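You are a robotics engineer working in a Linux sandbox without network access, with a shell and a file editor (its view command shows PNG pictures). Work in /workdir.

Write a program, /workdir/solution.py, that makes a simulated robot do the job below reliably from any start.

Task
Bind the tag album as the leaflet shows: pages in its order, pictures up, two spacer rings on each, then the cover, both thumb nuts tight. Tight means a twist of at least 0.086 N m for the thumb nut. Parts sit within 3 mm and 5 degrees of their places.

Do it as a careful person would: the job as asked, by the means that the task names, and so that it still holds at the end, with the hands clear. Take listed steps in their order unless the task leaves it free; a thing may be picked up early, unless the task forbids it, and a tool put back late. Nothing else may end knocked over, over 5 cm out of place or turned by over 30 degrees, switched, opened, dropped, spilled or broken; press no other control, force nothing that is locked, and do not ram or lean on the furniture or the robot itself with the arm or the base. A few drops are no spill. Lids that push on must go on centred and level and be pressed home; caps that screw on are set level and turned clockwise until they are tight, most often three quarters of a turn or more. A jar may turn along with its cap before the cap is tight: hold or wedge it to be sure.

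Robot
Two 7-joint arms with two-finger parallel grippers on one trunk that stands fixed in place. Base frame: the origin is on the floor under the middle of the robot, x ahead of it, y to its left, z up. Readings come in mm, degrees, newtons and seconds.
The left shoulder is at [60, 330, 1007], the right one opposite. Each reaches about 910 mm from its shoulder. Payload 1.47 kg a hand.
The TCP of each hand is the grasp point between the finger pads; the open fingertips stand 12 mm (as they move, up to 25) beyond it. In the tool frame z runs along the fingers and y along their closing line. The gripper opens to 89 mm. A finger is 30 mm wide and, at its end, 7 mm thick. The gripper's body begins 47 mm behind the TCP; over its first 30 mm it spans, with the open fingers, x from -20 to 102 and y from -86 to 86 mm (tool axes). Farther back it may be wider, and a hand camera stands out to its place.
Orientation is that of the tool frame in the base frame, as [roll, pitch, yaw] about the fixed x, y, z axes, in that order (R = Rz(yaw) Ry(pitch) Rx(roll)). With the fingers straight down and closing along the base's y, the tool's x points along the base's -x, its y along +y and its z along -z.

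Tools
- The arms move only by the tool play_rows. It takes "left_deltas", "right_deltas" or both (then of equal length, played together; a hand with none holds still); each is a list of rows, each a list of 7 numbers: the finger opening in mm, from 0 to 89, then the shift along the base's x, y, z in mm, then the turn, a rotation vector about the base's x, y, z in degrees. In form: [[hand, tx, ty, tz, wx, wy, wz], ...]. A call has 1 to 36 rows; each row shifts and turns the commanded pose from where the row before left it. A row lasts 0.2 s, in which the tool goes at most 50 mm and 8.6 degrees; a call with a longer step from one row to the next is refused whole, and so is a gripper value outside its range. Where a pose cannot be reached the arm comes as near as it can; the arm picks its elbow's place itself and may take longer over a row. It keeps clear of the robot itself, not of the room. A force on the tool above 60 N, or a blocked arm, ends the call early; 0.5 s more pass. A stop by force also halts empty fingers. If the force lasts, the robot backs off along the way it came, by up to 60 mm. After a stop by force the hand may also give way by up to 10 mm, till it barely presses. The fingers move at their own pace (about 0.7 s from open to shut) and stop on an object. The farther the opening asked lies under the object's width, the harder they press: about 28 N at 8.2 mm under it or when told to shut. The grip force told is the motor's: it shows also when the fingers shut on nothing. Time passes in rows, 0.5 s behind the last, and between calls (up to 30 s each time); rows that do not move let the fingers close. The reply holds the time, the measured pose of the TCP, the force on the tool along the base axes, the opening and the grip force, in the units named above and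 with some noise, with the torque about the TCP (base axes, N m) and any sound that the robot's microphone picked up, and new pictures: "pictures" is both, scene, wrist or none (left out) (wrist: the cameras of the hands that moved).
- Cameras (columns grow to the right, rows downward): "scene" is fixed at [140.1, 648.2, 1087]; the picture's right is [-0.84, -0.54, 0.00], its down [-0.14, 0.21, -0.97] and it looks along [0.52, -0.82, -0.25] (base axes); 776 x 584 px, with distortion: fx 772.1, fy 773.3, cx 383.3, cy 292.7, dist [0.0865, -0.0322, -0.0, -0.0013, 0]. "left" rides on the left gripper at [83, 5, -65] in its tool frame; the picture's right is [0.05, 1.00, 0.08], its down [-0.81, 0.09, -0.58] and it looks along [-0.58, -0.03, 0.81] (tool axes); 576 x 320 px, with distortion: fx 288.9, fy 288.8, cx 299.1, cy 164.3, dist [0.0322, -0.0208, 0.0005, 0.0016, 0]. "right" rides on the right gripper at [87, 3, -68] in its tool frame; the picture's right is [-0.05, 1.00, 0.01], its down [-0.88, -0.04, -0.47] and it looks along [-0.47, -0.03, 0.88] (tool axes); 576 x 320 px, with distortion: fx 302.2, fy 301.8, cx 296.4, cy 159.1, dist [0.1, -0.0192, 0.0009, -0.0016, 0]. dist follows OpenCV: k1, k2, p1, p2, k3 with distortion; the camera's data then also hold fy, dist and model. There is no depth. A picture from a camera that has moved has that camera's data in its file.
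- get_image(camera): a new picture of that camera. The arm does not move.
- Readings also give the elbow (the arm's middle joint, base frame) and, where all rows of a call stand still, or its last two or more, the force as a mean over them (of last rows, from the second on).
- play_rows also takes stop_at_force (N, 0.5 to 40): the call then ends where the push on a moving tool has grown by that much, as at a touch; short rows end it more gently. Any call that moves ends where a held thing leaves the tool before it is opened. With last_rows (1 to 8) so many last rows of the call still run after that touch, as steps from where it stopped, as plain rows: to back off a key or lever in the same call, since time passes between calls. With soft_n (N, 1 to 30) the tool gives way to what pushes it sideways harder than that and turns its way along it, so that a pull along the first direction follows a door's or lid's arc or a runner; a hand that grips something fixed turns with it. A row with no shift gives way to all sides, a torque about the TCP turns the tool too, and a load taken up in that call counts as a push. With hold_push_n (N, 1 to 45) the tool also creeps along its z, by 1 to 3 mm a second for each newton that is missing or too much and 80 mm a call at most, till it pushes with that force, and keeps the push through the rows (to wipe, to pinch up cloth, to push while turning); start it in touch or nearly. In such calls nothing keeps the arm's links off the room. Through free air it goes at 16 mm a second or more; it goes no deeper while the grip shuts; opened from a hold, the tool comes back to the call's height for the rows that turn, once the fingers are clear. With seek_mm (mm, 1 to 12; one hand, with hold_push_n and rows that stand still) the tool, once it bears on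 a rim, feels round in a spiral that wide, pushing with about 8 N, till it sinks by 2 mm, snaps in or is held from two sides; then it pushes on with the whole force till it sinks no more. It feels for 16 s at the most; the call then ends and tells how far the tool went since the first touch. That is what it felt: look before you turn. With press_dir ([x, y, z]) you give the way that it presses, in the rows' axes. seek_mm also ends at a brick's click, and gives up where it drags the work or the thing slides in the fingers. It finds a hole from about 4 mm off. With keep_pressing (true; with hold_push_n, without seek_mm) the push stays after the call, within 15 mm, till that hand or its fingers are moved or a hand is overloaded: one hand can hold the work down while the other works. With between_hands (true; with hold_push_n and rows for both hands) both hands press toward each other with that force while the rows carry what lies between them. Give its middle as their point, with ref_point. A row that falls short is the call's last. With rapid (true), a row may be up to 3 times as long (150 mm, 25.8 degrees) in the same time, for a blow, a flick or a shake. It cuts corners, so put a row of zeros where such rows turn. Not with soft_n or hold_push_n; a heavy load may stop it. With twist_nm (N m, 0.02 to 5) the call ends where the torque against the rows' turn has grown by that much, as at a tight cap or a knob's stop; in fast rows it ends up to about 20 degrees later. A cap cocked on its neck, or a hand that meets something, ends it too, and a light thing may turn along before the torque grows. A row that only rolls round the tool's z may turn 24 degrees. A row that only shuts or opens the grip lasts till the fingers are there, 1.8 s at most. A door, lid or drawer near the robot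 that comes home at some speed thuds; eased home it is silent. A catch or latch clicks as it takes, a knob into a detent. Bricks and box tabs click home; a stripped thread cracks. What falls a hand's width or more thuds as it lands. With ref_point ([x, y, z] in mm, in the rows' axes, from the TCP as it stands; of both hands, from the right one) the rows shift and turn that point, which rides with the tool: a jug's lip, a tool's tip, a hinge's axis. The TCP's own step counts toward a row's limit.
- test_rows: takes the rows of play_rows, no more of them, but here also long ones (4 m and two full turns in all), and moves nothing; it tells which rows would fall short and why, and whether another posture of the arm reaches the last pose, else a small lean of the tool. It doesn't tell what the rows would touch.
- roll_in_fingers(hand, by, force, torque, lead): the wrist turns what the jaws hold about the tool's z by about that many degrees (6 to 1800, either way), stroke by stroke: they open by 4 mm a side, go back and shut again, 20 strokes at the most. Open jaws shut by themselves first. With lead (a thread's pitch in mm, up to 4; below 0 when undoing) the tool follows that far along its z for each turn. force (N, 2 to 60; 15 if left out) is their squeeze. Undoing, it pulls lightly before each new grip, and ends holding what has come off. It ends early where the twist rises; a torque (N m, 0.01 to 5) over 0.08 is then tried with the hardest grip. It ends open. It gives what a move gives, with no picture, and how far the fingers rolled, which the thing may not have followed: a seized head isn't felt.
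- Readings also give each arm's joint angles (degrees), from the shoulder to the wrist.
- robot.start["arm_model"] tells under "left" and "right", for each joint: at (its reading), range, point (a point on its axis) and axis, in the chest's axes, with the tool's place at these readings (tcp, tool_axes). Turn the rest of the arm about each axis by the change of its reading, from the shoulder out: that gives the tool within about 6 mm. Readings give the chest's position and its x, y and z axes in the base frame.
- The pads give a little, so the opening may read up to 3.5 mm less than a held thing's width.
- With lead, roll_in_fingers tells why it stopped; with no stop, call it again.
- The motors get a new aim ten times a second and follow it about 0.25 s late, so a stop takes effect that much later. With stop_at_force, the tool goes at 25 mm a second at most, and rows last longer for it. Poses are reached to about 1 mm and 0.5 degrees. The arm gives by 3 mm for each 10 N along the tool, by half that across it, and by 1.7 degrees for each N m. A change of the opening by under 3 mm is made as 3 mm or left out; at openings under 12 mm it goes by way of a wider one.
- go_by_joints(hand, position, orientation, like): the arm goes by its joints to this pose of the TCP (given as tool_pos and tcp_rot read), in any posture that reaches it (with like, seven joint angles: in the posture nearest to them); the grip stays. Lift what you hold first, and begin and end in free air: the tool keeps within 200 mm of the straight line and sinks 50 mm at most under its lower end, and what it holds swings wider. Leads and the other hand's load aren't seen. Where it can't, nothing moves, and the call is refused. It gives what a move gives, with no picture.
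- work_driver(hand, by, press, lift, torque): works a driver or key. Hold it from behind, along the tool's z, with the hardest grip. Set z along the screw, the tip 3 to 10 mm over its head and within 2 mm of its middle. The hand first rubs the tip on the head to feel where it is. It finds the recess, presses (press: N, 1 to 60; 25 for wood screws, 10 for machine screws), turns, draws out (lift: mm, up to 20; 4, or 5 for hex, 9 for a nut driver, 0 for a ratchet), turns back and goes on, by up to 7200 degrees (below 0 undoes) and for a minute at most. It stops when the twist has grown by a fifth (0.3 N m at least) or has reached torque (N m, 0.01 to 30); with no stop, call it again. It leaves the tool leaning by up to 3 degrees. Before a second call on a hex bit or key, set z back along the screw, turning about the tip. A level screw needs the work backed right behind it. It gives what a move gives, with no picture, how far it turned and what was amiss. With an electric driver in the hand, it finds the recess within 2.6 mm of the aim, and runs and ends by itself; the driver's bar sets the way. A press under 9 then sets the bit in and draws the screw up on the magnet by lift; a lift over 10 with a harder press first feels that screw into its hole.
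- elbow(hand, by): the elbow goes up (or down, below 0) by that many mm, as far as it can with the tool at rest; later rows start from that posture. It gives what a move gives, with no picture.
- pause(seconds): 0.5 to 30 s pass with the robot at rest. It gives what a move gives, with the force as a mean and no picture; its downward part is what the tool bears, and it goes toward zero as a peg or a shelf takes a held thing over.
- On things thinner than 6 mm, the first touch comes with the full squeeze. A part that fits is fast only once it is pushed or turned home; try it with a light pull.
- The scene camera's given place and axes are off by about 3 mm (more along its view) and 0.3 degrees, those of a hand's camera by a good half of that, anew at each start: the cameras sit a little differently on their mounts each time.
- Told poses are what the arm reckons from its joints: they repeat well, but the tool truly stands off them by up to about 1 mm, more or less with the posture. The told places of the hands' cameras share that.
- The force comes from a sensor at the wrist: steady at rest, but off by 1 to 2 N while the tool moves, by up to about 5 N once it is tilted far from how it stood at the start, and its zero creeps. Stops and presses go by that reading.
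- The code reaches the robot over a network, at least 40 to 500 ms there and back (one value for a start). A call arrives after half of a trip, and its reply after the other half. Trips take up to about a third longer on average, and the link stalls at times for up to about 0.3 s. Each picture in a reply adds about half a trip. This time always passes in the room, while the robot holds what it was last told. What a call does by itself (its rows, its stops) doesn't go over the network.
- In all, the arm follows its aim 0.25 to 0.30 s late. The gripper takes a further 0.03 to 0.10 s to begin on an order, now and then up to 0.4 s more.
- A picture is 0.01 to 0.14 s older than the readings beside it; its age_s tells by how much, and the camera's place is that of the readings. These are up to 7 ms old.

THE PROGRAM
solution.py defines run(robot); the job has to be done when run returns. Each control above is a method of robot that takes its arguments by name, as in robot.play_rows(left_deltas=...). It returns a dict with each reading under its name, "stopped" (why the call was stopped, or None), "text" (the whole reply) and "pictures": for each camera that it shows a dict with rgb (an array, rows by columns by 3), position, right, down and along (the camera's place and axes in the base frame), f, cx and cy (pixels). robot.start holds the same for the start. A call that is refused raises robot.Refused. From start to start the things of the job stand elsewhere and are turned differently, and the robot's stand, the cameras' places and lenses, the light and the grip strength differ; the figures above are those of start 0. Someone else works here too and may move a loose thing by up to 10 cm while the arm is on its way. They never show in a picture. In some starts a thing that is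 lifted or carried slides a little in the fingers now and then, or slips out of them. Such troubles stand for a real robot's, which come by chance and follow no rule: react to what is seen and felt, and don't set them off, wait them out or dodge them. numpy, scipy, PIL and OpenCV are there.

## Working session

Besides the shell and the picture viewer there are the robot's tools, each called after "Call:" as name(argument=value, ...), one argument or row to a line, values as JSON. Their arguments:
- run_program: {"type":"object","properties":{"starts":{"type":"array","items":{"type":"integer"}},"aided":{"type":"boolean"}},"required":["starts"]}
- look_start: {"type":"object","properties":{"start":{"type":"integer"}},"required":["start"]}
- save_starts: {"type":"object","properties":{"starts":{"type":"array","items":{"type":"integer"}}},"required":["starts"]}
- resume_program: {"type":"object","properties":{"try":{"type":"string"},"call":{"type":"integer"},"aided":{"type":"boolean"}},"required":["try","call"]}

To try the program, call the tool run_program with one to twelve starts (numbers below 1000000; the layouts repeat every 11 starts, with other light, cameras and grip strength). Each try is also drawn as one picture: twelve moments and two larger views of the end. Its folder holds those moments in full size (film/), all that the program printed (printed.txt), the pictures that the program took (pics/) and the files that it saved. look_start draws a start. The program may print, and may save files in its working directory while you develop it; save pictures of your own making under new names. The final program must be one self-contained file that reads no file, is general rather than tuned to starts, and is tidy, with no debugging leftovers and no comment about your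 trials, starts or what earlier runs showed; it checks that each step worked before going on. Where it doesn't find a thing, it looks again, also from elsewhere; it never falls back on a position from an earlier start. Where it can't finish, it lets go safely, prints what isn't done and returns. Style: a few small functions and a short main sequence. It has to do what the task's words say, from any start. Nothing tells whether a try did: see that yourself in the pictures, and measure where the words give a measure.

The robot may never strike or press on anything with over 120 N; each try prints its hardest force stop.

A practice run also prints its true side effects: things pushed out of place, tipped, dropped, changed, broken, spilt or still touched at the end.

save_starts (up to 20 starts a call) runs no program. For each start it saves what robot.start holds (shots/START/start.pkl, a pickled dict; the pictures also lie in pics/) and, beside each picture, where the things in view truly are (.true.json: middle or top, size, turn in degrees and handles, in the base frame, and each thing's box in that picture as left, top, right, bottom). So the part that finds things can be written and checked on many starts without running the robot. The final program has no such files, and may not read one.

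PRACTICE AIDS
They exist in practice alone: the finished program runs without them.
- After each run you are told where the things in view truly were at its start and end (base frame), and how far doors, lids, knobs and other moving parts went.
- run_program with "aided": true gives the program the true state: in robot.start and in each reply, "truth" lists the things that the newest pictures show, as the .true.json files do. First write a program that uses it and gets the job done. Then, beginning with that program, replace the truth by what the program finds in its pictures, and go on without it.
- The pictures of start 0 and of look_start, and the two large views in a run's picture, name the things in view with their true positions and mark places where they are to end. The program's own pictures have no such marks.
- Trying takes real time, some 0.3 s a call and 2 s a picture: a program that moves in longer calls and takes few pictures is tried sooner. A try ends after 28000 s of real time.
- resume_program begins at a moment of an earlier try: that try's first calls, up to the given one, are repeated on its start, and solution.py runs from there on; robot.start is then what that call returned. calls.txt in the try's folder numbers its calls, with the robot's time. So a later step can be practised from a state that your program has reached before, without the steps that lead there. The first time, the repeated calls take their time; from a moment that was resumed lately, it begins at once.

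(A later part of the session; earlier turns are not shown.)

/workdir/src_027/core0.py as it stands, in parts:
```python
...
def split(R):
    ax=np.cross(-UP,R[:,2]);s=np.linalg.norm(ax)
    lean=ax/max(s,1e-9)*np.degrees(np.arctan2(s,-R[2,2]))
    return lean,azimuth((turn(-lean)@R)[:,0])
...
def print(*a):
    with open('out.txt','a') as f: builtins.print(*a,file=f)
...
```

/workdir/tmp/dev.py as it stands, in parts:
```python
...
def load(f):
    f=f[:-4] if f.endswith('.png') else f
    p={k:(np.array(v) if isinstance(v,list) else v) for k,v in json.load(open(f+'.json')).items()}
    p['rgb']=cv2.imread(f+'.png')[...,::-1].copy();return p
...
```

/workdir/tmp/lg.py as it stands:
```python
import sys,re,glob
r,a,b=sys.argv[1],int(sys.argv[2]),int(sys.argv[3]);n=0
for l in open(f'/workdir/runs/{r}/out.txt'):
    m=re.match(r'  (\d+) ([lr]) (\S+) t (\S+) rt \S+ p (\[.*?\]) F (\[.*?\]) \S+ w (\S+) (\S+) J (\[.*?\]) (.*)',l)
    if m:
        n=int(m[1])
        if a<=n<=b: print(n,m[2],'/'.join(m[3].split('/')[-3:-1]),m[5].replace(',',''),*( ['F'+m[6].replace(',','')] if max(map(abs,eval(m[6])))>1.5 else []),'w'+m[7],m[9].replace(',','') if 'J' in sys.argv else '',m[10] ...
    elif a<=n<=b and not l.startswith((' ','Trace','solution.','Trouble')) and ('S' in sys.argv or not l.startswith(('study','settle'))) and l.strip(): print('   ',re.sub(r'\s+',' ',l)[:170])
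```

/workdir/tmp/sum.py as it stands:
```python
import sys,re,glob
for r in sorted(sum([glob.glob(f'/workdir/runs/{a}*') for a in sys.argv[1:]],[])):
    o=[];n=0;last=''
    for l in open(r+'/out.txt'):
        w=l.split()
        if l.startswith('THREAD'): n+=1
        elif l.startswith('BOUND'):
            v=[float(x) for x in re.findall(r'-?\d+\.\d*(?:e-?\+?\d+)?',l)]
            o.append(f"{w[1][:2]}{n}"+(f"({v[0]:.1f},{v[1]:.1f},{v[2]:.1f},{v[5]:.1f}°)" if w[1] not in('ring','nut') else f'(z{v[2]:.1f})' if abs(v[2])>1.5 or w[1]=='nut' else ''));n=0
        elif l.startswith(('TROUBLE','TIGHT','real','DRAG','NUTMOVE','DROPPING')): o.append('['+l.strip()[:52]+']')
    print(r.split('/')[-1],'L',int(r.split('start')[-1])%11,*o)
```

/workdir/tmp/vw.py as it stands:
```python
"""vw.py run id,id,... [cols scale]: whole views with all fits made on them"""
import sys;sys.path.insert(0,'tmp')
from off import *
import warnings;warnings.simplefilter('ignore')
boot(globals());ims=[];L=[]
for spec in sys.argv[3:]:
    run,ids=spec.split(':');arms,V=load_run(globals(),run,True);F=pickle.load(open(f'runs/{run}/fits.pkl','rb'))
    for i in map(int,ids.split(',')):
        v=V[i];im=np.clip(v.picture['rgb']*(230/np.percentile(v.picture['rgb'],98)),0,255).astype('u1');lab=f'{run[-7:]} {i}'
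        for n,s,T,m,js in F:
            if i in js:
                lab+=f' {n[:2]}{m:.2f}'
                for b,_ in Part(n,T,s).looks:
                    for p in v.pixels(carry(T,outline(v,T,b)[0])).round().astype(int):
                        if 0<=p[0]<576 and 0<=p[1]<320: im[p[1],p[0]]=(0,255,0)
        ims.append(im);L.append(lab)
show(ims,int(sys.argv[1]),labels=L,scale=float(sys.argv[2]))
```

Call:
run_program(
  starts=[33,35,48,49,50,51,52,53,54,56,58,59],
)

```text
start 33: the program ran to its end; ended at 1236 s after 603 calls; force stops 0; side effects: none; picture: runs/028_start33/film.png
truly, at the start (base frame, mm): blue page middle [751.0, 69.0, 758.0], turned 53.0 degrees; spacer ring middle [580.0, -154.0, 761.0], turned 109.0 degrees; spacer ring middle [582.0, -116.0, 761.0], turned -96.0 degrees; orange page middle [632.0, -461.0, 758.0], turned 87.0 degrees; spacer ring middle [583.0, -76.0, 761.0], turned 71.0 degrees; spacer ring middle [585.0, -37.0, 761.0], turned -75.0 degrees; purple page middle [726.0, -460.0, 758.0], turned -86.0 degrees; spacer ring middle [535.0, -192.0, 761.0], turned 76.0 degrees; spacer ring middle [537.0, -154.0, 761.0], turned 96.0 degrees; yellow page middle [677.0, 128.0, 758.0], turned 39.0 degrees; spacer ring middle [538.0, -114.0, 761.0], turned -86.0 degrees; spacer ring middle [540.0, -74.0, 761.0], turned 106.0 degrees; red page middle [616.0, 174.0, 758.0], turned 41.0 degrees; spacer ring middle [541.0, -35.0, 761.0], turned -104.0 degrees; spacer ring middle [542.0, 3.0, 761.0], turned 94.0 degrees; front cover middle [808.0, -458.0, 757.0], turned -90.0 degrees
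truly, at the end (base frame, mm): blue page middle [711.0, -158.0, 763.0], turned -97.0 degrees; orange page middle [710.0, -158.0, 770.0], turned -97.0 degrees; purple page middle [710.0, -158.0, 777.0], turned -97.0 degrees; yellow page middle [709.0, -157.0, 784.0], turned -97.0 degrees; red page middle [709.0, -157.0, 790.0], turned -97.0 degrees; front cover middle [709.0, -158.0, 796.0], turned -97.0 degrees; thumb nut middle [700.0, -93.0, 810.0], turned 149.0 degrees; thumb nut middle [735.0, -97.0, 810.0], turned -49.0 degrees; page rest middle [719.0, -467.0, 749.0], turned -88.0 degrees
solution.py:551: RuntimeWarning: All-NaN slice encountered
  return np.nan_to_num(np.nanmedian(norm(np.log(tints[0] / tints[1]), axis=2), axis=1), nan=0.35)
The album is bound.

start 35: the program ran to its end; ended at 1432 s after 676 calls; force stops 0; side effects: none; picture: runs/028_start35/film.png
truly, at the start (base frame, mm): blue page middle [686.0, 324.0, 749.0], turned -71.0 degrees; spacer ring middle [620.0, 33.0, 753.0], turned 89.0 degrees; spacer ring middle [628.0, 72.0, 753.0], turned 83.0 degrees; orange page middle [655.0, -257.0, 749.0], turned -93.0 degrees; spacer ring middle [636.0, 112.0, 753.0], turned -86.0 degrees; spacer ring middle [645.0, 151.0, 753.0], turned 60.0 degrees; purple page middle [775.0, 360.0, 749.0], turned 108.0 degrees; spacer ring middle [565.0, 4.0, 753.0], turned 92.0 degrees; spacer ring middle [573.0, 43.0, 753.0], turned -82.0 degrees; yellow page middle [866.0, 392.0, 749.0], turned 128.0 degrees; spacer ring middle [582.0, 82.0, 753.0], turned -101.0 degrees; spacer ring middle [590.0, 122.0, 753.0], turned 60.0 degrees; red page middle [553.0, -246.0, 749.0], turned 72.0 degrees; spacer ring middle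 [599.0, 161.0, 753.0], turned 84.0 degrees; spacer ring middle [607.0, 201.0, 753.0], turned 63.0 degrees; front cover middle [752.0, -250.0, 748.0], turned -83.0 degrees
truly, at the end (base frame, mm): blue page middle [738.0, 47.0, 753.0], turned -92.0 degrees; spacer ring middle [723.0, 106.0, 760.0], turned 89.0 degrees; orange page middle [738.0, 46.0, 759.0], turned -92.0 degrees; spacer ring middle [724.0, 106.0, 754.0], turned 68.0 degrees; purple page middle [738.0, 46.0, 765.0], turned -92.0 degrees; yellow page middle [738.0, 46.0, 772.0], turned -92.0 degrees; spacer ring middle [723.0, 106.0, 773.0], turned -109.0 degrees; spacer ring middle [723.0, 106.0, 766.0], turned -180.0 degrees; red page middle [738.0, 46.0, 778.0], turned -92.0 degrees; front cover middle [737.0, 46.0, 784.0], turned -92.0 degrees; thumb nut middle [757.0, 105.0, 798.0], turned 47.0 degrees; thumb nut middle [723.0, 106.0, 798.0], turned -9.0 degrees; page rest middle [653.0, -262.0, 739.0], turned -94.0 degrees; page rest middle [779.0, 351.0, 739.0], turned -70.0 degrees
solution.py:551: RuntimeWarning: All-NaN slice encountered
  return np.nan_to_num(np.nanmedian(norm(np.log(tints[0] / tints[1]), axis=2), axis=1), nan=0.35)
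The album is bound.

start 48: the program ran to its end; ended at 1395 s after 644 calls; force stops 0; side effects: none; picture: runs/028_start48/film.png
truly, at the start (base frame, mm): blue page middle [761.0, 217.0, 745.0], turned -83.0 degrees; spacer ring middle [609.0, -104.0, 749.0], turned -108.0 degrees; spacer ring middle [618.0, -67.0, 749.0], turned 96.0 degrees; orange page middle [605.0, -278.0, 745.0], turned 92.0 degrees; spacer ring middle [626.0, -29.0, 749.0], turned -108.0 degrees; spacer ring middle [634.0, 7.0, 749.0], turned 90.0 degrees; purple page middle [690.0, -305.0, 745.0], turned 93.0 degrees; spacer ring middle [558.0, -132.0, 749.0], turned 89.0 degrees; spacer ring middle [567.0, -94.0, 749.0], turned -111.0 degrees; yellow page middle [665.0, 236.0, 745.0], turned 100.0 degrees; spacer ring middle [576.0, -57.0, 749.0], turned -90.0 degrees; spacer ring middle [584.0, -19.0, 749.0], turned -84.0 degrees; red page middle [580.0, 261.0, 745.0], turned 87.0 degrees; spacer ring middle [594.0, 18.0, 749.0], turned -97.0 degrees; spacer ring middle [602.0, 56.0, 749.0], turned 67.0 degrees; front cover middle [786.0, -364.0, 744.0], turned -125.0 degrees
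truly, at the end (base frame, mm): blue page middle [731.0, -73.0, 751.0], turned -89.0 degrees; orange page middle [732.0, -73.0, 757.0], turned -89.0 degrees; purple page middle [732.0, -73.0, 764.0], turned -88.0 degrees; yellow page middle [732.0, -72.0, 771.0], turned -89.0 degrees; red page middle [731.0, -73.0, 778.0], turned -89.0 degrees; front cover middle [731.0, -73.0, 784.0], turned -89.0 degrees; thumb nut middle [713.0, -10.0, 799.0], turned 6.0 degrees; page rest middle [686.0, -310.0, 736.0], turned -106.0 degrees; page rest middle [668.0, 233.0, 736.0], turned -102.0 degrees
solution.py:551: RuntimeWarning: All-NaN slice encountered
  return np.nan_to_num(np.nanmedian(norm(np.log(tints[0] / tints[1]), axis=2), axis=1), nan=0.35)
Trouble: the nut is not in the hand
The album is bound.

start 49: the program ran to its end; ended at 1444 s after 665 calls; force stops 0; side effects: none; picture: runs/028_start49/film.png
truly, at the start (base frame, mm): blue page middle [562.0, -367.0, 758.0], turned 70.0 degrees; spacer ring middle [617.0, -138.0, 762.0], turned 84.0 degrees; spacer ring middle [619.0, -96.0, 762.0], turned -100.0 degrees; orange page middle [817.0, 201.0, 758.0], turned 82.0 degrees; spacer ring middle [619.0, -51.0, 762.0], turned 103.0 degrees; spacer ring middle [620.0, -10.0, 762.0], turned 73.0 degrees; purple page middle [753.0, -387.0, 758.0], turned 70.0 degrees; spacer ring middle [575.0, -180.0, 762.0], turned -85.0 degrees; spacer ring middle [575.0, -137.0, 762.0], turned 94.0 degrees; yellow page middle [716.0, 188.0, 758.0], turned 99.0 degrees; spacer ring middle [577.0, -93.0, 762.0], turned -102.0 degrees; spacer ring middle [579.0, -51.0, 762.0], turned 99.0 degrees; red page middle [621.0, 184.0, 758.0], turned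 97.0 degrees; spacer ring middle [581.0, -9.0, 762.0], turned -82.0 degrees; spacer ring middle [581.0, 35.0, 762.0], turned -100.0 degrees; front cover middle [658.0, -397.0, 757.0], turned -106.0 degrees
truly, at the end (base frame, mm): blue page middle [731.0, -85.0, 767.0], turned -86.0 degrees; spacer ring middle [708.0, -21.0, 775.0], turned 81.0 degrees; orange page middle [730.0, -85.0, 774.0], turned -86.0 degrees; spacer ring middle [708.0, -21.0, 768.0], turned 117.0 degrees; purple page middle [730.0, -85.0, 781.0], turned -86.0 degrees; spacer ring middle [708.0, -20.0, 790.0], turned 21.0 degrees; yellow page middle [729.0, -85.0, 788.0], turned -88.0 degrees; red page middle [728.0, -85.0, 795.0], turned -88.0 degrees; spacer ring middle [707.0, -20.0, 782.0], turned -89.0 degrees; front cover middle [728.0, -85.0, 802.0], turned -88.0 degrees; thumb nut middle [708.0, -21.0, 818.0], turned -20.0 degrees; thumb nut middle [745.0, -18.0, 818.0], turned 77.0 degrees; page rest middle [655.0, -399.0, 748.0], turned -98.0 degrees; page rest middle [700.0, 180.0, 748.0], turned -80.0 degrees
solution.py:551: RuntimeWarning: All-NaN slice encountered
  return np.nan_to_num(np.nanmedian(norm(np.log(tints[0] / tints[1]), axis=2), axis=1), nan=0.35)
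The album is bound.

start 50: the program ran to its end; ended at 2141 s after 881 calls; force stops 0; side effects: none; picture: runs/028_start50/film.png
truly, at the start (base frame, mm): blue page middle [687.0, 297.0, 760.0], turned 42.0 degrees; spacer ring middle [614.0, -126.0, 762.0], turned 67.0 degrees; spacer ring middle [623.0, -87.0, 762.0], turned -95.0 degrees; orange page middle [680.0, -339.0, 760.0], turned 99.0 degrees; spacer ring middle [632.0, -47.0, 762.0], turned -99.0 degrees; spacer ring middle [641.0, -6.0, 762.0], turned 76.0 degrees; purple page middle [614.0, 337.0, 760.0], turned -128.0 degrees; spacer ring middle [563.0, -158.0, 762.0], turned -97.0 degrees; spacer ring middle [573.0, -117.0, 762.0], turned 93.0 degrees; yellow page middle [767.0, 252.0, 760.0], turned -122.0 degrees; spacer ring middle [582.0, -78.0, 762.0], turned 68.0 degrees; spacer ring middle [591.0, -37.0, 762.0], turned -120.0 degrees; red page middle [593.0, -311.0, 760.0], turned -92.0 degrees; spacer ring middle [600.0, 3.0, 762.0], turned 59.0 degrees; spacer ring middle [608.0, 43.0, 762.0], turned 82.0 degrees; front cover middle [756.0, -391.0, 759.0], turned -105.0 degrees
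truly, at the end (base frame, mm): blue page middle [733.0, -19.0, 765.0], turned -91.0 degrees; orange page middle [733.0, -19.0, 771.0], turned -91.0 degrees; purple page middle [733.0, -20.0, 778.0], turned -91.0 degrees; yellow page middle [732.0, -20.0, 785.0], turned -91.0 degrees; spacer ring middle [716.0, 43.0, 786.0], turned 62.0 degrees; red page middle [732.0, -20.0, 792.0], turned -92.0 degrees; spacer ring middle [716.0, 43.0, 779.0], turned 33.0 degrees; front cover middle [732.0, -20.0, 797.0], turned -92.0 degrees; thumb nut middle [716.0, 43.0, 812.0], turned -26.0 degrees; thumb nut middle [752.0, 43.0, 812.0], turned 30.0 degrees; page rest middle [681.0, -339.0, 750.0], turned -102.0 degrees; page rest middle [685.0, 289.0, 750.0], turned -120.0 degrees
solution.py:551: RuntimeWarning: All-NaN slice encountered
  return np.nan_to_num(np.nanmedian(norm(np.log(tints[0] / tints[1]), axis=2), axis=1), nan=0.35)
Trouble: the yellow page is not in the hand
Trouble: the nut is not in the hand
Trouble: the nut is not in the hand
Trouble: the nut is not in the hand
Trouble: the nut is not in the hand
Trouble: the nut is not in the hand
The album is bound.

start 51: the program ran to its end; ended at 1422 s after 579 calls; force stops 0; side effects: none; picture: runs/028_start51/film.png
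truly, at the start (base frame, mm): blue page middle [657.0, -167.0, 757.0], turned 81.0 degrees; spacer ring middle [587.0, 49.0, 760.0], turned 80.0 degrees; spacer ring middle [593.0, 88.0, 760.0], turned 88.0 degrees; orange page middle [746.0, 366.0, 757.0], turned 76.0 degrees; spacer ring middle [598.0, 127.0, 760.0], turned 75.0 degrees; spacer ring middle [601.0, 165.0, 760.0], turned 87.0 degrees; purple page middle [656.0, 369.0, 757.0], turned 84.0 degrees; spacer ring middle [541.0, 16.0, 760.0], turned 79.0 degrees; spacer ring middle [546.0, 55.0, 760.0], turned -84.0 degrees; yellow page middle [573.0, 369.0, 757.0], turned 77.0 degrees; spacer ring middle [550.0, 93.0, 760.0], turned -81.0 degrees; spacer ring middle [556.0, 132.0, 760.0], turned 78.0 degrees; red page middle [574.0, -160.0, 757.0], turned 79.0 degrees; spacer ring middle [561.0, 171.0, 760.0], turned -99.0 degrees; spacer ring middle [566.0, 210.0, 760.0], turned 80.0 degrees; front cover middle [736.0, -173.0, 756.0], turned -110.0 degrees
truly, at the end (base frame, mm): blue page middle [721.0, 82.0, 762.0], turned -91.0 degrees; orange page middle [721.0, 82.0, 769.0], turned -91.0 degrees; purple page middle [720.0, 82.0, 776.0], turned -92.0 degrees; yellow page middle [720.0, 82.0, 782.0], turned -92.0 degrees; red page middle [719.0, 82.0, 789.0], turned -92.0 degrees; front cover middle [720.0, 82.0, 795.0], turned -92.0 degrees; thumb nut middle [704.0, 146.0, 811.0], turned 109.0 degrees; thumb nut middle [741.0, 145.0, 811.0], turned -8.0 degrees; page rest middle [660.0, 362.0, 748.0], turned -89.0 degrees; page rest middle [660.0, -174.0, 748.0], turned -94.0 degrees
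solution.py:551: RuntimeWarning: All-NaN slice encountered
  return np.nan_to_num(np.nanmedian(norm(np.log(tints[0] / tints[1]), axis=2), axis=1), nan=0.35)
The album is bound.

start 52: the program ran to its end; ended at 1337 s after 614 calls; force stops 0; side effects: none; picture: runs/028_start52/film.png
truly, at the start (base frame, mm): blue page middle [672.0, -186.0, 761.0], turned -76.0 degrees; spacer ring middle [598.0, -13.0, 766.0], turned 98.0 degrees; spacer ring middle [594.0, 22.0, 766.0], turned -93.0 degrees; orange page middle [673.0, 367.0, 761.0], turned 88.0 degrees; spacer ring middle [589.0, 60.0, 766.0], turned 113.0 degrees; spacer ring middle [583.0, 97.0, 766.0], turned 117.0 degrees; purple page middle [548.0, 388.0, 761.0], turned 102.0 degrees; spacer ring middle [557.0, -57.0, 766.0], turned 90.0 degrees; spacer ring middle [554.0, -19.0, 766.0], turned 108.0 degrees; yellow page middle [583.0, -224.0, 761.0], turned 109.0 degrees; spacer ring middle [548.0, 16.0, 766.0], turned 76.0 degrees; spacer ring middle [544.0, 54.0, 766.0], turned -71.0 degrees; red page middle [761.0, 374.0, 761.0], turned -96.0 degrees; spacer ring middle [539.0, 91.0, 766.0], turned -70.0 degrees; spacer ring middle [534.0, 129.0, 766.0], turned 91.0 degrees; front cover middle [792.0, -162.0, 760.0], turned 91.0 degrees
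truly, at the end (base frame, mm): blue page middle [718.0, 103.0, 767.0], turned -83.0 degrees; orange page middle [718.0, 104.0, 774.0], turned -84.0 degrees; purple page middle [718.0, 103.0, 781.0], turned -84.0 degrees; yellow page middle [717.0, 104.0, 788.0], turned -84.0 degrees; red page middle [718.0, 104.0, 795.0], turned -84.0 degrees; front cover middle [717.0, 104.0, 801.0], turned -84.0 degrees; thumb nut middle [729.0, 170.0, 817.0], turned -139.0 degrees; thumb nut middle [692.0, 166.0, 817.0], turned 95.0 degrees; page rest middle [658.0, 364.0, 752.0], turned -102.0 degrees; page rest middle [699.0, -194.0, 752.0], turned -73.0 degrees
solution.py:551: RuntimeWarning: All-NaN slice encountered
  return np.nan_to_num(np.nanmedian(norm(np.log(tints[0] / tints[1]), axis=2), axis=1), nan=0.35)
The album is bound.

start 53: the program ran to its end; ended at 1427 s after 583 calls; force stops 0; side effects: none; picture: runs/028_start53/film.png
truly, at the start (base frame, mm): blue page middle [652.0, -453.0, 762.0], turned -124.0 degrees; spacer ring middle [617.0, -238.0, 766.0], turned 96.0 degrees; spacer ring middle [611.0, -198.0, 766.0], turned 108.0 degrees; orange page middle [672.0, 105.0, 762.0], turned 91.0 degrees; spacer ring middle [605.0, -159.0, 766.0], turned 112.0 degrees; spacer ring middle [598.0, -119.0, 766.0], turned -76.0 degrees; purple page middle [844.0, 114.0, 762.0], turned -74.0 degrees; spacer ring middle [580.0, -284.0, 766.0], turned 100.0 degrees; spacer ring middle [574.0, -245.0, 766.0], turned 90.0 degrees; yellow page middle [570.0, -430.0, 762.0], turned 52.0 degrees; spacer ring middle [567.0, -205.0, 766.0], turned -89.0 degrees; spacer ring middle [561.0, -166.0, 766.0], turned -58.0 degrees; red page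 middle [758.0, 112.0, 762.0], turned -77.0 degrees; spacer ring middle [555.0, -127.0, 766.0], turned 86.0 degrees; spacer ring middle [548.0, -88.0, 766.0], turned -83.0 degrees; front cover middle [725.0, -497.0, 761.0], turned -114.0 degrees
truly, at the end (base frame, mm): blue page middle [703.0, -136.0, 767.0], turned -94.0 degrees; orange page middle [702.0, -135.0, 773.0], turned -95.0 degrees; purple page middle [702.0, -135.0, 780.0], turned -95.0 degrees; yellow page middle [702.0, -136.0, 786.0], turned -95.0 degrees; red page middle [701.0, -135.0, 793.0], turned -95.0 degrees; front cover middle [703.0, -135.0, 799.0], turned -94.0 degrees; thumb nut middle [690.0, -73.0, 813.0], turned 152.0 degrees; thumb nut middle [725.0, -76.0, 813.0], turned 111.0 degrees; page rest middle [649.0, -455.0, 753.0], turned -107.0 degrees; peg board middle [587.0, -182.0, 757.0], turned -81.0 degrees
solution.py:551: RuntimeWarning: All-NaN slice encountered
  return np.nan_to_num(np.nanmedian(norm(np.log(tints[0] / tints[1]), axis=2), axis=1), nan=0.35)
The album is bound.

start 54: the program ran to its end; ended at 1270 s after 549 calls; force stops 0; side effects: none; picture: runs/028_start54/film.png
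truly, at the start (base frame, mm): blue page middle [589.0, 358.0, 750.0], turned 121.0 degrees; spacer ring middle [654.0, -15.0, 754.0], turned -92.0 degrees; spacer ring middle [647.0, 27.0, 754.0], turned 120.0 degrees; orange page middle [748.0, -181.0, 750.0], turned 108.0 degrees; spacer ring middle [639.0, 69.0, 754.0], turned -57.0 degrees; spacer ring middle [632.0, 112.0, 754.0], turned 88.0 degrees; purple page middle [753.0, 419.0, 750.0], turned 103.0 degrees; spacer ring middle [616.0, -65.0, 754.0], turned -84.0 degrees; spacer ring middle [609.0, -23.0, 754.0], turned 80.0 degrees; yellow page middle [653.0, -195.0, 750.0], turned 102.0 degrees; spacer ring middle [602.0, 20.0, 754.0], turned -73.0 degrees; spacer ring middle [595.0, 62.0, 754.0], turned 91.0 degrees; red page middle [667.0, 386.0, 750.0], turned 110.0 degrees; spacer ring middle [587.0, 105.0, 754.0], turned -68.0 degrees; spacer ring middle [580.0, 147.0, 754.0], turned 97.0 degrees; front cover middle [836.0, -137.0, 749.0], turned -64.0 degrees
truly, at the end (base frame, mm): blue page middle [728.0, 87.0, 756.0], turned -84.0 degrees; orange page middle [728.0, 87.0, 763.0], turned -83.0 degrees; purple page middle [728.0, 88.0, 770.0], turned -84.0 degrees; yellow page middle [728.0, 87.0, 777.0], turned -84.0 degrees; red page middle [728.0, 87.0, 784.0], turned -84.0 degrees; front cover middle [727.0, 87.0, 790.0], turned -84.0 degrees; thumb nut middle [739.0, 153.0, 806.0], turned 120.0 degrees; thumb nut middle [702.0, 149.0, 806.0], turned 18.0 degrees; page rest middle [672.0, 383.0, 741.0], turned -71.0 degrees
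solution.py:551: RuntimeWarning: All-NaN slice encountered
  return np.nan_to_num(np.nanmedian(norm(np.log(tints[0] / tints[1]), axis=2), axis=1), nan=0.35)
The album is bound.

start 56: the program ran to its end; ended at 1308 s after 602 calls; force stops 0; side effects: none; picture: runs/028_start56/film.png
truly, at the start (base frame, mm): blue page middle [576.0, 296.0, 753.0], turned 97.0 degrees; spacer ring middle [636.0, -55.0, 756.0], turned 117.0 degrees; spacer ring middle [629.0, -16.0, 756.0], turned -49.0 degrees; orange page middle [576.0, -280.0, 753.0], turned -84.0 degrees; spacer ring middle [621.0, 23.0, 756.0], turned -89.0 degrees; spacer ring middle [614.0, 61.0, 756.0], turned -88.0 degrees; purple page middle [674.0, 313.0, 753.0], turned 90.0 degrees; spacer ring middle [601.0, -104.0, 756.0], turned 119.0 degrees; spacer ring middle [594.0, -63.0, 756.0], turned 92.0 degrees; yellow page middle [755.0, 315.0, 753.0], turned 88.0 degrees; spacer ring middle [584.0, -25.0, 756.0], turned 125.0 degrees; spacer ring middle [577.0, 13.0, 756.0], turned 111.0 degrees; red page middle [668.0, -309.0, 753.0], turned -76.0 degrees; spacer ring middle [570.0, 53.0, 756.0], turned 92.0 degrees; spacer ring middle [563.0, 91.0, 756.0], turned -74.0 degrees; front cover middle [757.0, -290.0, 752.0], turned -84.0 degrees
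truly, at the end (base frame, mm): blue page middle [709.0, 17.0, 762.0], turned -82.0 degrees; orange page middle [709.0, 17.0, 769.0], turned -82.0 degrees; purple page middle [709.0, 17.0, 776.0], turned -82.0 degrees; yellow page middle [708.0, 17.0, 783.0], turned -83.0 degrees; red page middle [708.0, 18.0, 790.0], turned -83.0 degrees; front cover middle [707.0, 17.0, 797.0], turned -83.0 degrees; thumb nut middle [719.0, 86.0, 812.0], turned 2.0 degrees; thumb nut middle [681.0, 81.0, 812.0], turned -84.0 degrees; page rest middle [664.0, 299.0, 743.0], turned -87.0 degrees; page rest middle [669.0, -292.0, 743.0], turned -87.0 degrees
solution.py:551: RuntimeWarning: All-NaN slice encountered
  return np.nan_to_num(np.nanmedian(norm(np.log(tints[0] / tints[1]), axis=2), axis=1), nan=0.35)
Trouble: the nut does not meet its post
The album is bound.

start 58: the program ran to its end; ended at 1958 s after 945 calls; force stops 0; side effects: none; picture: runs/028_start58/film.png
truly, at the start (base frame, mm): blue page middle [601.0, 383.0, 760.0], turned 113.0 degrees; spacer ring middle [614.0, 54.0, 764.0], turned 71.0 degrees; spacer ring middle [620.0, 93.0, 764.0], turned -107.0 degrees; orange page middle [677.0, 420.0, 760.0], turned -61.0 degrees; spacer ring middle [625.0, 133.0, 764.0], turned -117.0 degrees; spacer ring middle [633.0, 173.0, 764.0], turned 82.0 degrees; purple page middle [706.0, -220.0, 760.0], turned 103.0 degrees; spacer ring middle [568.0, 20.0, 764.0], turned -110.0 degrees; spacer ring middle [572.0, 61.0, 764.0], turned -113.0 degrees; yellow page middle [795.0, -200.0, 760.0], turned -92.0 degrees; spacer ring middle [578.0, 100.0, 764.0], turned 90.0 degrees; spacer ring middle [585.0, 140.0, 764.0], turned 83.0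 degrees; red page middle [751.0, 445.0, 760.0], turned -65.0 degrees; spacer ring middle [593.0, 180.0, 764.0], turned -80.0 degrees; spacer ring middle [599.0, 220.0, 764.0], turned -108.0 degrees; front cover middle [885.0, -201.0, 759.0], turned -92.0 degrees
truly, at the end (base frame, mm): blue page middle [738.0, 95.0, 770.0], turned -75.0 degrees; orange page middle [738.0, 96.0, 777.0], turned -75.0 degrees; purple page middle [738.0, 95.0, 784.0], turned -75.0 degrees; yellow page middle [738.0, 95.0, 792.0], turned -75.0 degrees; red page middle [737.0, 95.0, 799.0], turned -76.0 degrees; front cover middle [736.0, 95.0, 805.0], turned -76.0 degrees; thumb nut middle [702.0, 156.0, 822.0], turned 25.0 degrees; thumb nut middle [739.0, 166.0, 822.0], turned 20.0 degrees; page rest middle [690.0, 405.0, 751.0], turned -65.0 degrees
solution.py:551: RuntimeWarning: All-NaN slice encountered
  return np.nan_to_num(np.nanmedian(norm(np.log(tints[0] / tints[1]), axis=2), axis=1), nan=0.35)
Trouble: something is in the way of the left hand
Trouble: the purple page does not go onto its post
Trouble: the yellow page is not in the hand
The album is bound.

start 59: the program ran to its end; ended at 1166 s after 516 calls; force stops 0; side effects: none; picture: runs/028_start59/film.png
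truly, at the start (base frame, mm): blue page middle [761.0, 217.0, 745.0], turned -83.0 degrees; spacer ring middle [609.0, -104.0, 749.0], turned -108.0 degrees; spacer ring middle [618.0, -67.0, 749.0], turned 96.0 degrees; orange page middle [605.0, -278.0, 745.0], turned 92.0 degrees; spacer ring middle [626.0, -28.0, 749.0], turned -108.0 degrees; spacer ring middle [634.0, 7.0, 749.0], turned 90.0 degrees; purple page middle [690.0, -305.0, 745.0], turned 93.0 degrees; spacer ring middle [558.0, -132.0, 749.0], turned 89.0 degrees; spacer ring middle [567.0, -94.0, 749.0], turned -111.0 degrees; yellow page middle [665.0, 236.0, 745.0], turned 100.0 degrees; spacer ring middle [576.0, -57.0, 749.0], turned -90.0 degrees; spacer ring middle [584.0, -19.0, 749.0], turned -84.0 degrees; red page middle [580.0, 261.0, 745.0], turned 87.0 degrees; spacer ring middle [594.0, 18.0, 749.0], turned -97.0 degrees; spacer ring middle [602.0, 56.0, 749.0], turned 67.0 degrees; front cover middle [786.0, -364.0, 744.0], turned -125.0 degrees
truly, at the end (base frame, mm): blue page middle [733.0, -70.0, 751.0], turned -88.0 degrees; spacer ring middle [713.0, -8.0, 759.0], turned -160.0 degrees; orange page middle [733.0, -71.0, 758.0], turned -89.0 degrees; purple page middle [734.0, -71.0, 764.0], turned -88.0 degrees; spacer ring middle [558.0, -132.0, 749.0], turned 89.0 degrees; spacer ring middle [567.0, -94.0, 749.0], turned -111.0 degrees; yellow page middle [735.0, -70.0, 771.0], turned -87.0 degrees; spacer ring middle [714.0, -8.0, 772.0], turned -134.0 degrees; spacer ring middle [749.0, -7.0, 772.0], turned -140.0 degrees; red page middle [678.0, -65.0, 746.0], turned -90.0 degrees; spacer ring middle [713.0, -8.0, 765.0], turned -137.0 degrees; front cover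 middle [786.0, -364.0, 744.0], turned -125.0 degrees; thumb nut middle [753.0, 71.0, 738.0], turned 127.0 degrees; thumb nut middle [550.0, 72.0, 738.0], turned 99.0 degrees; page rest middle [686.0, -311.0, 736.0], turned -106.0 degrees; page rest middle [668.0, 233.0, 736.0], turned -102.0 degrees
solution.py:551: RuntimeWarning: All-NaN slice encountered
  return np.nan_to_num(np.nanmedian(norm(np.log(tints[0] / tints[1]), axis=2), axis=1), nan=0.35)
Trouble: the red page is not in the hand
Trouble: something is in the way beside the red page
Trouble: no red page is in sight
Trouble: no red page is in sight
Trouble: something is in the way of the right hand
Trouble: no red page is in sight
Not done: red page, ring, ring, front cover, nut, nut
```

```bash
cd /workdir; python tmp/sum.py 028 | cut -c1-200; python tmp/lg.py 028_start59 300 520 | grep -v "survey/\|rise\|park\|run_path" | cut -c1-260
```

```text
028_start33 L 0 [NUTMOVE 0] bl2(1.1,-1.0,-0.0,-0.2°) ri1 ri1 or1(0.2,-0.9,0.2,-0.2°) ri1 ri1 pu1(0.8,-0.4,0.8,-0.1°) ri1 ri1 ye1(0.4,1.0,0.3,0.2°) ri1 ri8 re1(-0.2,-0.4,-0.2,-0.0°) ri1 ri1 [DRAG fr [-
028_start35 L 2 [NUTMOVE 0] [NUTMOVE 180] [NUTMOVE 90] bl2(1.0,-0.9,0.1,-0.1°) ri1 ri1 or1(-0.2,0.2,1.1,-0.3°) ri1 ri1 [NUTMOVE relay] pu1(-0.5,0.7,1.9,0.1°) ri1 ri3 [DRAG ye [-23.  -9.] 44] [NUTMOVE 
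028_start48 L 4 [NUTMOVE 0] bl2(1.0,-0.9,0.4,-0.3°) ri3 ri3 or1(-0.0,0.5,1.4,-0.1°) ri1 ri1 pu1(0.1,0.2,1.6,-0.0°) ri1 ri1 ye2(0.6,0.5,0.7,-0.1°) ri1(z-1.9) ri1 re2(0.8,-0.1,-1.8,-0.3°) ri1 ri1 fr1(0.
028_start49 L 5 bl1(-0.4,-0.7,-0.4,-0.0°) ri1 ri1 [DRAG ye [-3. -1.] 25] [DRAG or [-25.  -4.] 29] [DRAG re [-9. -1.] 25] [DRAG ye [-24.  -4.] 25] [DRAG or [-18.  18.] 25] [DRAG re [-23.  -3.] 25] [DRA
028_start50 L 6 [NUTMOVE 0] bl2(0.8,-0.9,0.3,-0.3°) ri2 ri3 or1(-0.4,-0.7,-1.1,-0.3°) ri1 ri1 pu1(-0.1,0.0,0.6,-0.3°) ri2 ri5 [TROUBLE the yellow page is not in the hand] ye1(0.1,-0.6,-0.7,0.9°) ri2 r
028_start51 L 7 bl1(0.7,-1.1,0.2,0.1°) ri1 ri3 or1(0.3,0.7,0.6,0.2°) ri1 ri1 pu1(0.1,0.3,0.5,0.0°) ri1 ri1 ye2(-0.0,0.8,0.5,0.2°) ri1 ri1 re1(0.1,0.8,1.5,-0.4°) ri1 ri1 fr1(0.2,-0.7,-1.1,-0.3°) [NUTMO
028_start52 L 8 [NUTMOVE 90] bl3(0.5,0.5,0.4,0.7°) ri1 ri3 or1(0.8,-0.3,0.2,-0.0°) ri1 ri1 pu1(0.3,0.1,0.1,0.3°) ri1 ri1 ye1(-0.0,-0.2,-0.5,0.2°) ri1 ri1 re1(0.6,0.1,0.2,-0.0°) ri1 ri1 [NUTMOVE relay]
028_start53 L 9 [NUTMOVE 0] bl1(0.1,-0.1,1.5,-0.0°) ri1 ri4 or1(1.2,-0.7,-0.6,-0.1°) ri1 ri4 pu1(-0.3,-0.0,0.6,0.2°) ri1 ri1 ye1(0.3,-0.9,-0.1,-0.1°) ri1 ri1 re3(1.1,0.5,0.5,-0.7°) ri1 ri1 fr1(0.3,-0.
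028_start54 L 10 bl3(0.9,0.2,1.0,0.2°) ri1 ri1 or1(0.3,-0.2,0.3,0.4°) ri1 ri1 pu1(1.1,-0.6,-0.1,0.3°) ri1 ri1 ye1(0.1,-0.5,-0.7,-0.0°) ri2 ri1 re1(0.2,-0.2,0.0,0.0°) ri1 ri1 [DRAG fr [-25.  -1.] 40] f
028_start56 L 1 bl1(-0.2,-0.9,-0.7,-0.3°) ri1 ri1 or1(-0.6,0.5,0.2,0.2°) ri1 ri1 pu1(0.2,0.6,-0.7,0.6°) ri1 ri1 ye1(-0.3,-0.8,-1.1,-0.2°) ri1 ri1 re1(0.2,-0.0,-0.3,0.2°) ri1 ri1 fr1(0.2,0.5,0.2,0.1°) 
028_start58 L 3 [NUTMOVE 0] bl1(0.0,-1.0,0.4,-0.3°) ri1 ri1 or1(0.3,0.3,0.7,-0.2°) ri1 ri1 [NUTMOVE relay] [TROUBLE something is in the way of the left hand] [TROUBLE the purple page does not go onto 
028_start59 L 4 [NUTMOVE 0] bl1(-0.0,-0.7,0.3,0.1°) ri3 ri1 or1(-0.6,-0.3,1.0,-0.3°) ri1 ri1 pu1(0.0,-0.2,0.1,-0.3°) ri1(z-2.5) ri1 ye1(0.8,0.1,-0.2,0.0°) ri1(z-1.9) ri1 [TROUBLE the red page is not i
300 r take/grasp [584.7 -17.7 772.1] w14.9  
301 r fetch/take [584.9 -17.7 787.6] w14.9  
302 r study/look [686.2 -8.6 845.4] w14.9  
303 r study/look [708.5 -92.0 845.3] w14.9  
    refit yellow page 1.0 [0.68 1.07 0.38] [ 0.62 0.11 -0.26] [106, 107] [733.6 -72.03 768.09] 
    posts 0.5509398071854202 [-0.3 0.01 -0.02] [731.53 -9.28 795.41] 92.179356192984 [ 0.33 -0.2 ] 
304 r probe/settle [750.3 -8.0 829.9] w14.9  
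305 r probe/settle [750.2 -8.2 825.8] w14.9  
306 r probe/feel [750.0 -8.0 811.2] w14.9  
    THREAD ring 0 -3.3 
    lower 11.51859859818569 9.51859859818569 [ 0.37 0.14 16.31] 
307 r lower_home/feel [750.0 -8.2 801.5] w14.9  
308 r lower_home/release [750.0 -8.2 801.5] w24.4  
311 r study/look [704.8 28.1 845.3] w60.4  
312 r study/look [707.2 -63.9 845.2] w60.4  
    refit ring 0.73 [ 0.35 0.66 -1.9 ] [-0. -0. 0.] [108, 109] [749.65 -7.84 767.81] 
    BOUND ring [ 0.64 -0.39 -1.9 ] [-0. -0. 0.] 
    plan ring [576. -57. 745.] left 0.1 [0. 0. 0.1 0. ] G [ 0. 0. 24.] [10. 0.] 0 post [112. 52. 44.] [25. 70. 19.] gap 4.2 13.1 tilt 0 
315 l study/look [549.6 -12.1 840.7] w24.8  
316 l study/look [527.0 -107.7 840.7] w24.8  
    refit ring 0.98 [-0.54 -0.9 0.88] [0. 0. 0.] [110, 111] [575.13 -57.5 746.18] 
317 l reach/settle [575.5 -57.0 789.2] w24.8  
318 l reach/settle [575.5 -56.9 784.9] w24.8  
319 l reach/settle [575.1 -57.2 786.0] w24.8  
320 l reach/feel [575.2 -57.6 770.9] w24.8  
321 l take/grasp [575.2 -57.6 770.8] w15.8  
322 l fetch/take [574.8 -57.3 785.6] w15.8  
323 l study/look [678.2 -76.7 844.1] w15.8  
324 l study/look [721.2 -7.1 843.9] w15.8  
    refit yellow page 1.0 [-0.58 -0.72 -0.55] [-0.56 0.24 0.18] [112, 113] [733.02 -72.75 767.54] 
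    posts 0.598267138004303 [-0.33 -0.12 -0.08] [730.61 -9.93 794.54] 92.23435778008161 [-0.23 0.02] 
325 l probe/settle [712.5 -9.6 827.5] w15.8  
326 l probe/settle [712.7 -10.0 823.3] w15.8  
327 l probe/settle [712.3 -10.4 824.3] w15.8  
328 l probe/feel [712.3 -10.6 809.4] w15.8  
    THREAD ring 0 -3.7 
    lower 11.23281272105828 9.23281272105828 [-0.09 0.36 15.91] 
329 l lower_home/feel [712.6 -10.7 800.7] w15.8  
330 l lower_home/release [712.6 -10.7 800.6] w25.1  
333 l study/look [717.8 39.8 843.1] w60.1  
334 l study/look [643.8 -5.0 842.5] w60.1  
    refit ring 0.86 [ 0.1 -0.21 0.38] [-0. 0. 0.] [114, 115] [712.9 -10.85 769.25] 
    BOUND ring [-0.21 -0.1 0.38] [-0. 0. 0.] 
    plan red page [580. 261. 742.] left 2.5 [0.6 0.8 1. 0.6] G [23. 0. 20.] [30. -0.] 180 post [163. 67. 126.] [20. 64. 76.] gap 6.0 15.1 tilt 4 
335 l study/look [686.1 216.7 841.0] w63.4  
336 l study/look [583.6 263.1 841.2] w63.4  
    refit red page 1.0 [-0.1 -0.63 0.11] [ 0.23 -0.03 0.03] [116, 117] [579.85 259.89 741.82] 
337 l reach/settle [578.5 238.5 780.3] w63.4  
338 l reach/settle [578.1 238.7 775.9] w63.4  
339 l reach/settle [578.6 236.6 777.3] w63.4  
340 l reach/settle [579.5 237.1 776.8] w63.4  
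341 l reach/settle [578.9 237.8 777.4] w63.4  
342 l reach/feel [579.0 237.5 761.8] w63.4  
343 l take/grasp [579.0 237.5 761.9] w53.5  
344 l fetch/take [578.7 237.9 776.7] w53.5  
345 l study/look [654.1 9.5 844.9] w53.5  
346 l study/look [654.1 9.5 845.0] w53.5  
347 l study/look [599.6 -29.0 844.3] w53.5  
    refit red page 0.99 [ 0.26 -0.5 -0.58] [ 0.56 0.25 -0.14] [119] [601.96 -51.91 823.74] 
    refit yellow page 1.0 [ 0.16 -0.39 0.09] [-0.05 -0.23 0.09] [118, 119] [733.18 -73.14 767.63] 
    posts 0.5144468395915253 [-0.45 0.03 -0.05] [730.5 -10.56 794.9 ] 92.26360960498886 [-0.28 -0.21] 
348 l probe/settle [730.9 -49.0 833.0] w43.9  STOP row
    TROUBLE the red page is not in the hand 
349 l let_go/release [731.2 -49.0 832.8] w53.1  
367 l work/survey [520.2 479.9 1007.4] w88.8  
381 r work/survey [520.3 -480.0 1006.9] w88.8  
    stock 1.0076895389473048 729.4034749347215 {'front cover': array([ 786.86, -363.68, 741.46]), 'yellow page': array([736.48, -71.64, 767.93]), 'red page': array([676.66, -
    plan red page [677. -64. 745.] right 70.7 [20.4 48.1 2.2 2.4] G [32. 0. 23.] [20. -0.] 180 post [ -2. 101. 120.] [-18. 97. 117.] gap -30.0 10.9 tilt 7 
    plan red page [677. -64. 745.] right 22.8 [20.4 0.2 2.2 0. ] G [32. 0. 23.] [20. -0.] 180 post [ -2. 101. 120.] [114. 42. 27.] gap -30.0 9.9 tilt 0 
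    HOOK (np.float64(1360.0), array([ 15., -35., 29.])) 
382 r study/look [670.9 -55.9 833.3] w44.9  
383 r study/look [631.4 20.6 833.2] w44.9  
    refit red page 1.0 [ 4.09 -0.27 -0.97] [-27.71 0.34 -0.07] [144, 145] [680.76 -64.34 743.62] 
384 r reach/settle [698.9 -48.8 804.7] w44.9  
385 r reach/settle [698.7 -48.9 800.0] w44.9  
386 r reach/settle [698.0 -49.8 801.0] w44.9  
387 r reach/settle [698.8 -50.0 801.1] w44.9  
388 r reach/settle [698.3 -48.7 800.3] w44.9  
389 r reach/feel [698.5 -48.9 796.4] w44.9  STOP row
    TROUBLE something is in the way beside the red page 
390 r let_go/release [698.4 -49.4 796.3] w53.1  
408 l work/survey [519.6 480.3 1007.0] w88.8  
422 r work/survey [520.2 -479.3 1007.5] w88.8  
    stock 1.0076895389473048 729.4034749347215 {'front cover': array([ 786.85, -363.66, 741.05]), 'yellow page': array([735.31, -69.72, 768.61])} 2 [array([752.09, 70.88, 738
    TROUBLE no red page is in sight 
436 l work/survey [519.9 479.5 1007.3] w88.8  
450 r work/survey [520.2 -479.9 1007.5] w88.8  
    stock 1.0076895389473048 729.4034749347215 {'front cover': array([ 786.62, -363.45, 741.17]), 'yellow page': array([735.33, -69.67, 768.43])} 2 [array([752.79, 70.79, 738
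    TROUBLE no red page is in sight 
464 l work/survey [520.2 480.3 1007.3] w88.8  
478 r work/survey [519.9 -480.1 1006.6] w88.8  
    stock 1.0076895389473048 729.4034749347215 {'front cover': array([ 786.78, -363.71, 741.13]), 'yellow page': array([735.42, -69.67, 768.44]), 'red page': array([678.12, -
    plan red page [678. -65. 738.] right 58.3 [20.1 37.6 0.6 2.4] G [19. -0. 20.] [20. -0.] 180 post [ -1. 101. 121.] [-13. 96. 117.] gap -60.9 1.3 tilt 7 
    plan red page [678. -65. 738.] right 24.6 [21.3 1.3 2. 1.3] G [41. 0. 19.] [15. -0.] 180 post [ -1. 98. 121.] [111. 47. 3.] gap -58.6 4.6 tilt 0 
    HOOK (np.float64(4861.1), array([ 20., -35., 29.])) 
479 r study/look [656.0 -54.2 834.9] w45.2  
480 r study/look [635.7 24.0 835.1] w45.2  
    refit red page 1.0 [1.93 0.26 5.04] [-27.63 0.14 0.82] [218, 219] [680.04 -64.62 742.85] 
481 r reach/settle [699.4 -44.3 805.0] w45.2  
482 r reach/settle [698.8 -44.6 804.2] F[-2.8 -0.9 4.5] w45.2  
483 r reach/settle [698.6 -42.2 803.1] F[-4.4 0.0 13.7] w46.5  
    TROUBLE something is in the way of the right hand 
484 r let_go/release [698.9 -43.5 803.5] w55.1  
502 l work/survey [520.0 479.9 1007.1] w88.8  
516 r work/survey [520.4 -480.1 1006.6] w88.8  
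    stock 1.0076895389473048 729.4034749347215 {'front cover': array([ 786.79, -363.52, 741.33]), 'yellow page': array([735.91, -69.62, 768.35])} 2 [array([752.94, 70.81, 738
    TROUBLE no red page is in sight 
    real 920.8077461719513 cpu 53.225726245 
```

```bash
cd /workdir; python tmp/vw.py 2 1 028_start59:144,145,218,219 && python - <<'E'
import cv2,glob,numpy as np
m=cv2.imread('tmp/m.png');f=sorted(glob.glob('runs/028_start59/film/*'));print(f[-3:])
E
grep -n " 348 l" runs/028_start59/out.txt | cut -c1-250; sed -n 348,349p runs/028_start59/calls.txt | cut -c1-400
```

```text
['runs/028_start59/film/09_862s.png', 'runs/028_start59/film/10_1010s.png', 'runs/028_start59/film/11_1166s.png']
588:  348 l thread/probe/settle/play t 777.9 rt 3.6 p [730.9, -49.0, 833.0] F [0.2, -0.3, -0.7] -0.06 w 43.9 0.1 J [5, 67, 40, 53, -13, 51, -64] STOP row 6 (left hand): the held thing left the tool; the comman
348 777.9 s play_rows
349 779.2 s play_rows
```

View /workdir/tmp/m.png

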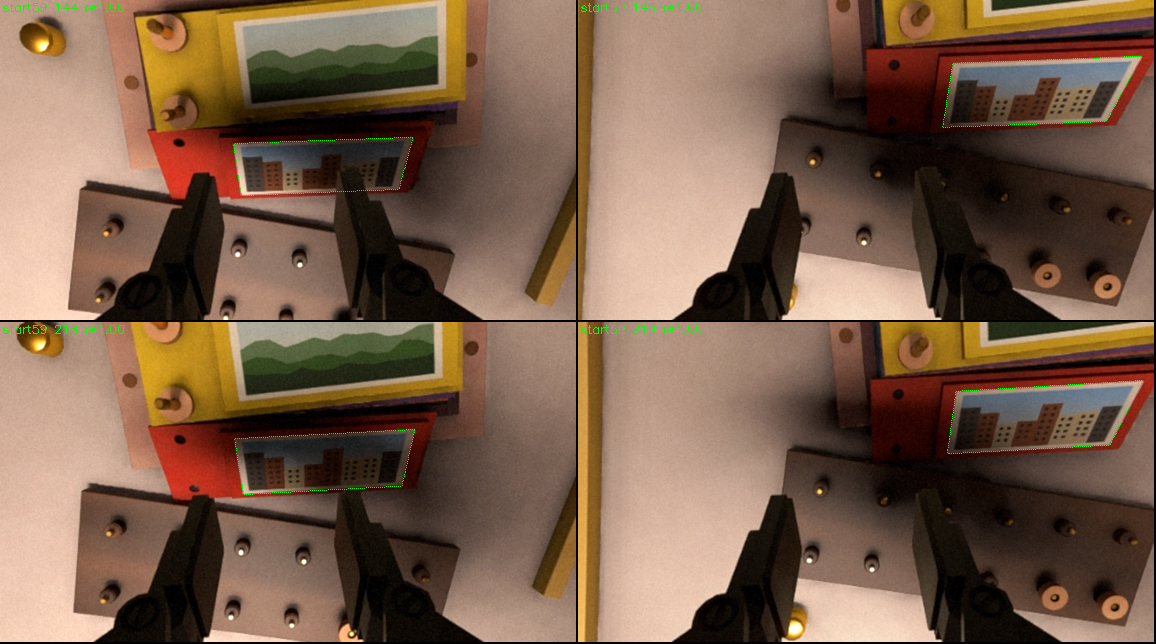

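```bash
cd /workdir; cat > tmp/t84.py <<'E'
"""slips: where they happened, and the next close fit of that part"""
import glob,re,sys,pickle,numpy as np
np.set_printoptions(precision=0,suppress=True,linewidth=200)
for r in sorted(sum((glob.glob(f'runs/{a}*') for a in sys.argv[2:]),[])):
    try: V=pickle.load(open(r+'/views.pkl','rb'));F=pickle.load(open(r+'/fits.pkl','rb'))
    except Exception: continue
    t0=0;p0=None
    for l in open(r+'/out.txt'):
        m=re.match(r' +(\d+) (.) (\S+) t (\S+) rt \S+ p \[([^\]]*)\].* w (\S+)',l)
        if m:
            c=m
            if '/grasp/' in m[3] and 'reach' not in m[3]: t0=float(m[4]);p0=np.array(eval(m[5]));w0=m[6]
        k=re.match(r'TROUBLE the (.*) is not in the hand',l)
        if k and re.search(sys.argv[1],k[1]):
            n=[f for f in F if f[0]==k[1] and V[f[4][0]]['call']>int(c[1])][:1]
            s=f"-> {n[0][2][:3,3]} tilt {np.degrees(np.arccos(min(1,n[0][2][2,2]))):.0f} m {n[0][3]:.2f}" if n else '-> never'
            print(r[5:].replace('_start','/'),c[1],k[1][:4],'/'.join(c[3].split('/')[-4:-1]),'w',w0,'dt',round(float(c[4])-t0),'moved',np.array(eval(c[5]))-p0,s)
E
python tmp/t84.py 'page|cover' 018 020 021 022 023 027 028;python tmp/t84.py 'nut|ring' 022 027 028
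```

```text
018/3 418 yell thread/study/look w 55.1 dt 5 moved [-36. 351.  82.] -> [658. -44. 752.] tilt 2 m 0.67
021/9 414 fron bind/fetch/take w 54.2 dt 2 moved [ 0.  0. 16.] -> [ 725. -496.  759.] tilt 0 m 1.00
022/21 343 red  aim_at_posts/study/look w 55.1 dt 6 moved [ -18. -161.   92.] -> [640. 243. 736.] tilt 1 m 1.00
022/21 471 fron aim_at_posts/study/look w 57.5 dt 3 moved [-2. 48. 86.] -> [ 803. -126.  745.] tilt 6 m 1.00
027/33 480 fron bind/fetch/take w 45.9 dt 1 moved [-2.  0. 10.] -> [ 790. -499.  755.] tilt 1 m 1.00
027/38 283 purp aim_at_posts/study/look w 55.9 dt 4 moved [-5. 14. 87.] -> [ 750. -395.  754.] tilt 0 m 1.00
027/41 441 fron choose/ready_card/set_down w 58.0 dt 4 moved [-6. 14. 88.] -> [ 797. -164.  758.] tilt 0 m 1.00
028/50 302 yell aim_at_posts/study/look w 50.8 dt 4 moved [-15. -88.  81.] -> [755. 200. 756.] tilt 0 m 1.00
028/58 539 yell choose/ready_card/set_down w 57.6 dt 3 moved [-23.  90.  94.] -> [ 789. -152.  758.] tilt 6 m 1.00
028/59 348 red  thread/probe/settle w 53.5 dt 14 moved [ 152. -286.   71.] -> [681. -64. 744.] tilt 28 m 1.00
022/13 524 nut aim_at_posts/study/look w 16.1 dt 4 moved [80. 66. 86.] -> [608. -63. 739.] tilt 0 m 0.99
022/7 483 nut bind/fetch/take w 7.7 dt 2 moved [-0. -0. 15.] -> [711. 249. 748.] tilt 0 m 0.98
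027/33 674 nut bind/fetch/take w 6.0 dt 1 moved [-0. -1. 15.] -> [606.  67. 750.] tilt 0 m 0.94
027/35 647 nut tighten/resists/stroke w 16.0 dt 172 moved [-1. -1.  4.] -> [761. 101. 795.] tilt 1 m 0.80
027/38 613 nut bind/fetch/take w 17.7 dt 2 moved [ 0.  1. 16.] -> [546. 148. 749.] tilt 0 m 0.97
027/38 726 nut tighten/tighten/resists w 17.2 dt 93 moved [ 4.  7. -3.] -> [739. -18. 813.] tilt 0 m 0.65
027/41 538 nut bind/fetch/take w 6.5 dt 2 moved [ 0. -0. 15.] -> [679. 266. 753.] tilt 0 m 0.94
027/42 558 nut bind/fetch/take w 6.1 dt 1 moved [-0.  0. 15.] -> [ 563. -327.  753.] tilt 0 m 0.93
028/48 474 nut bind/fetch/take w 5.6 dt 2 moved [ 0. -0. 16.] -> [753.  71. 735.] tilt 0 m 0.65
028/50 508 nut aim_at_posts/study/look w 16.7 dt 4 moved [-127.  -75.   90.] -> [670. 155. 750.] tilt 0 m 0.85
028/50 553 nut aim_at_posts/study/look w 16.7 dt 4 moved [   3. -104.   86.] -> [569.  91. 749.] tilt 0 m 0.83
028/50 665 nut choose/ready_nut/take w 6.4 dt 2 moved [-0. -2. 10.] -> [672.   5. 753.] tilt 90 m 0.68
028/50 715 nut choose/ready_nut/take w 14.7 dt 2 moved [ 0.  0. 15.] -> [670.   3. 753.] tilt 90 m 0.73
028/50 781 nut choose/ready_nut/set_down w 16.7 dt 5 moved [45. 41. 87.] -> [593. 123. 750.] tilt 0 m 0.92
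```

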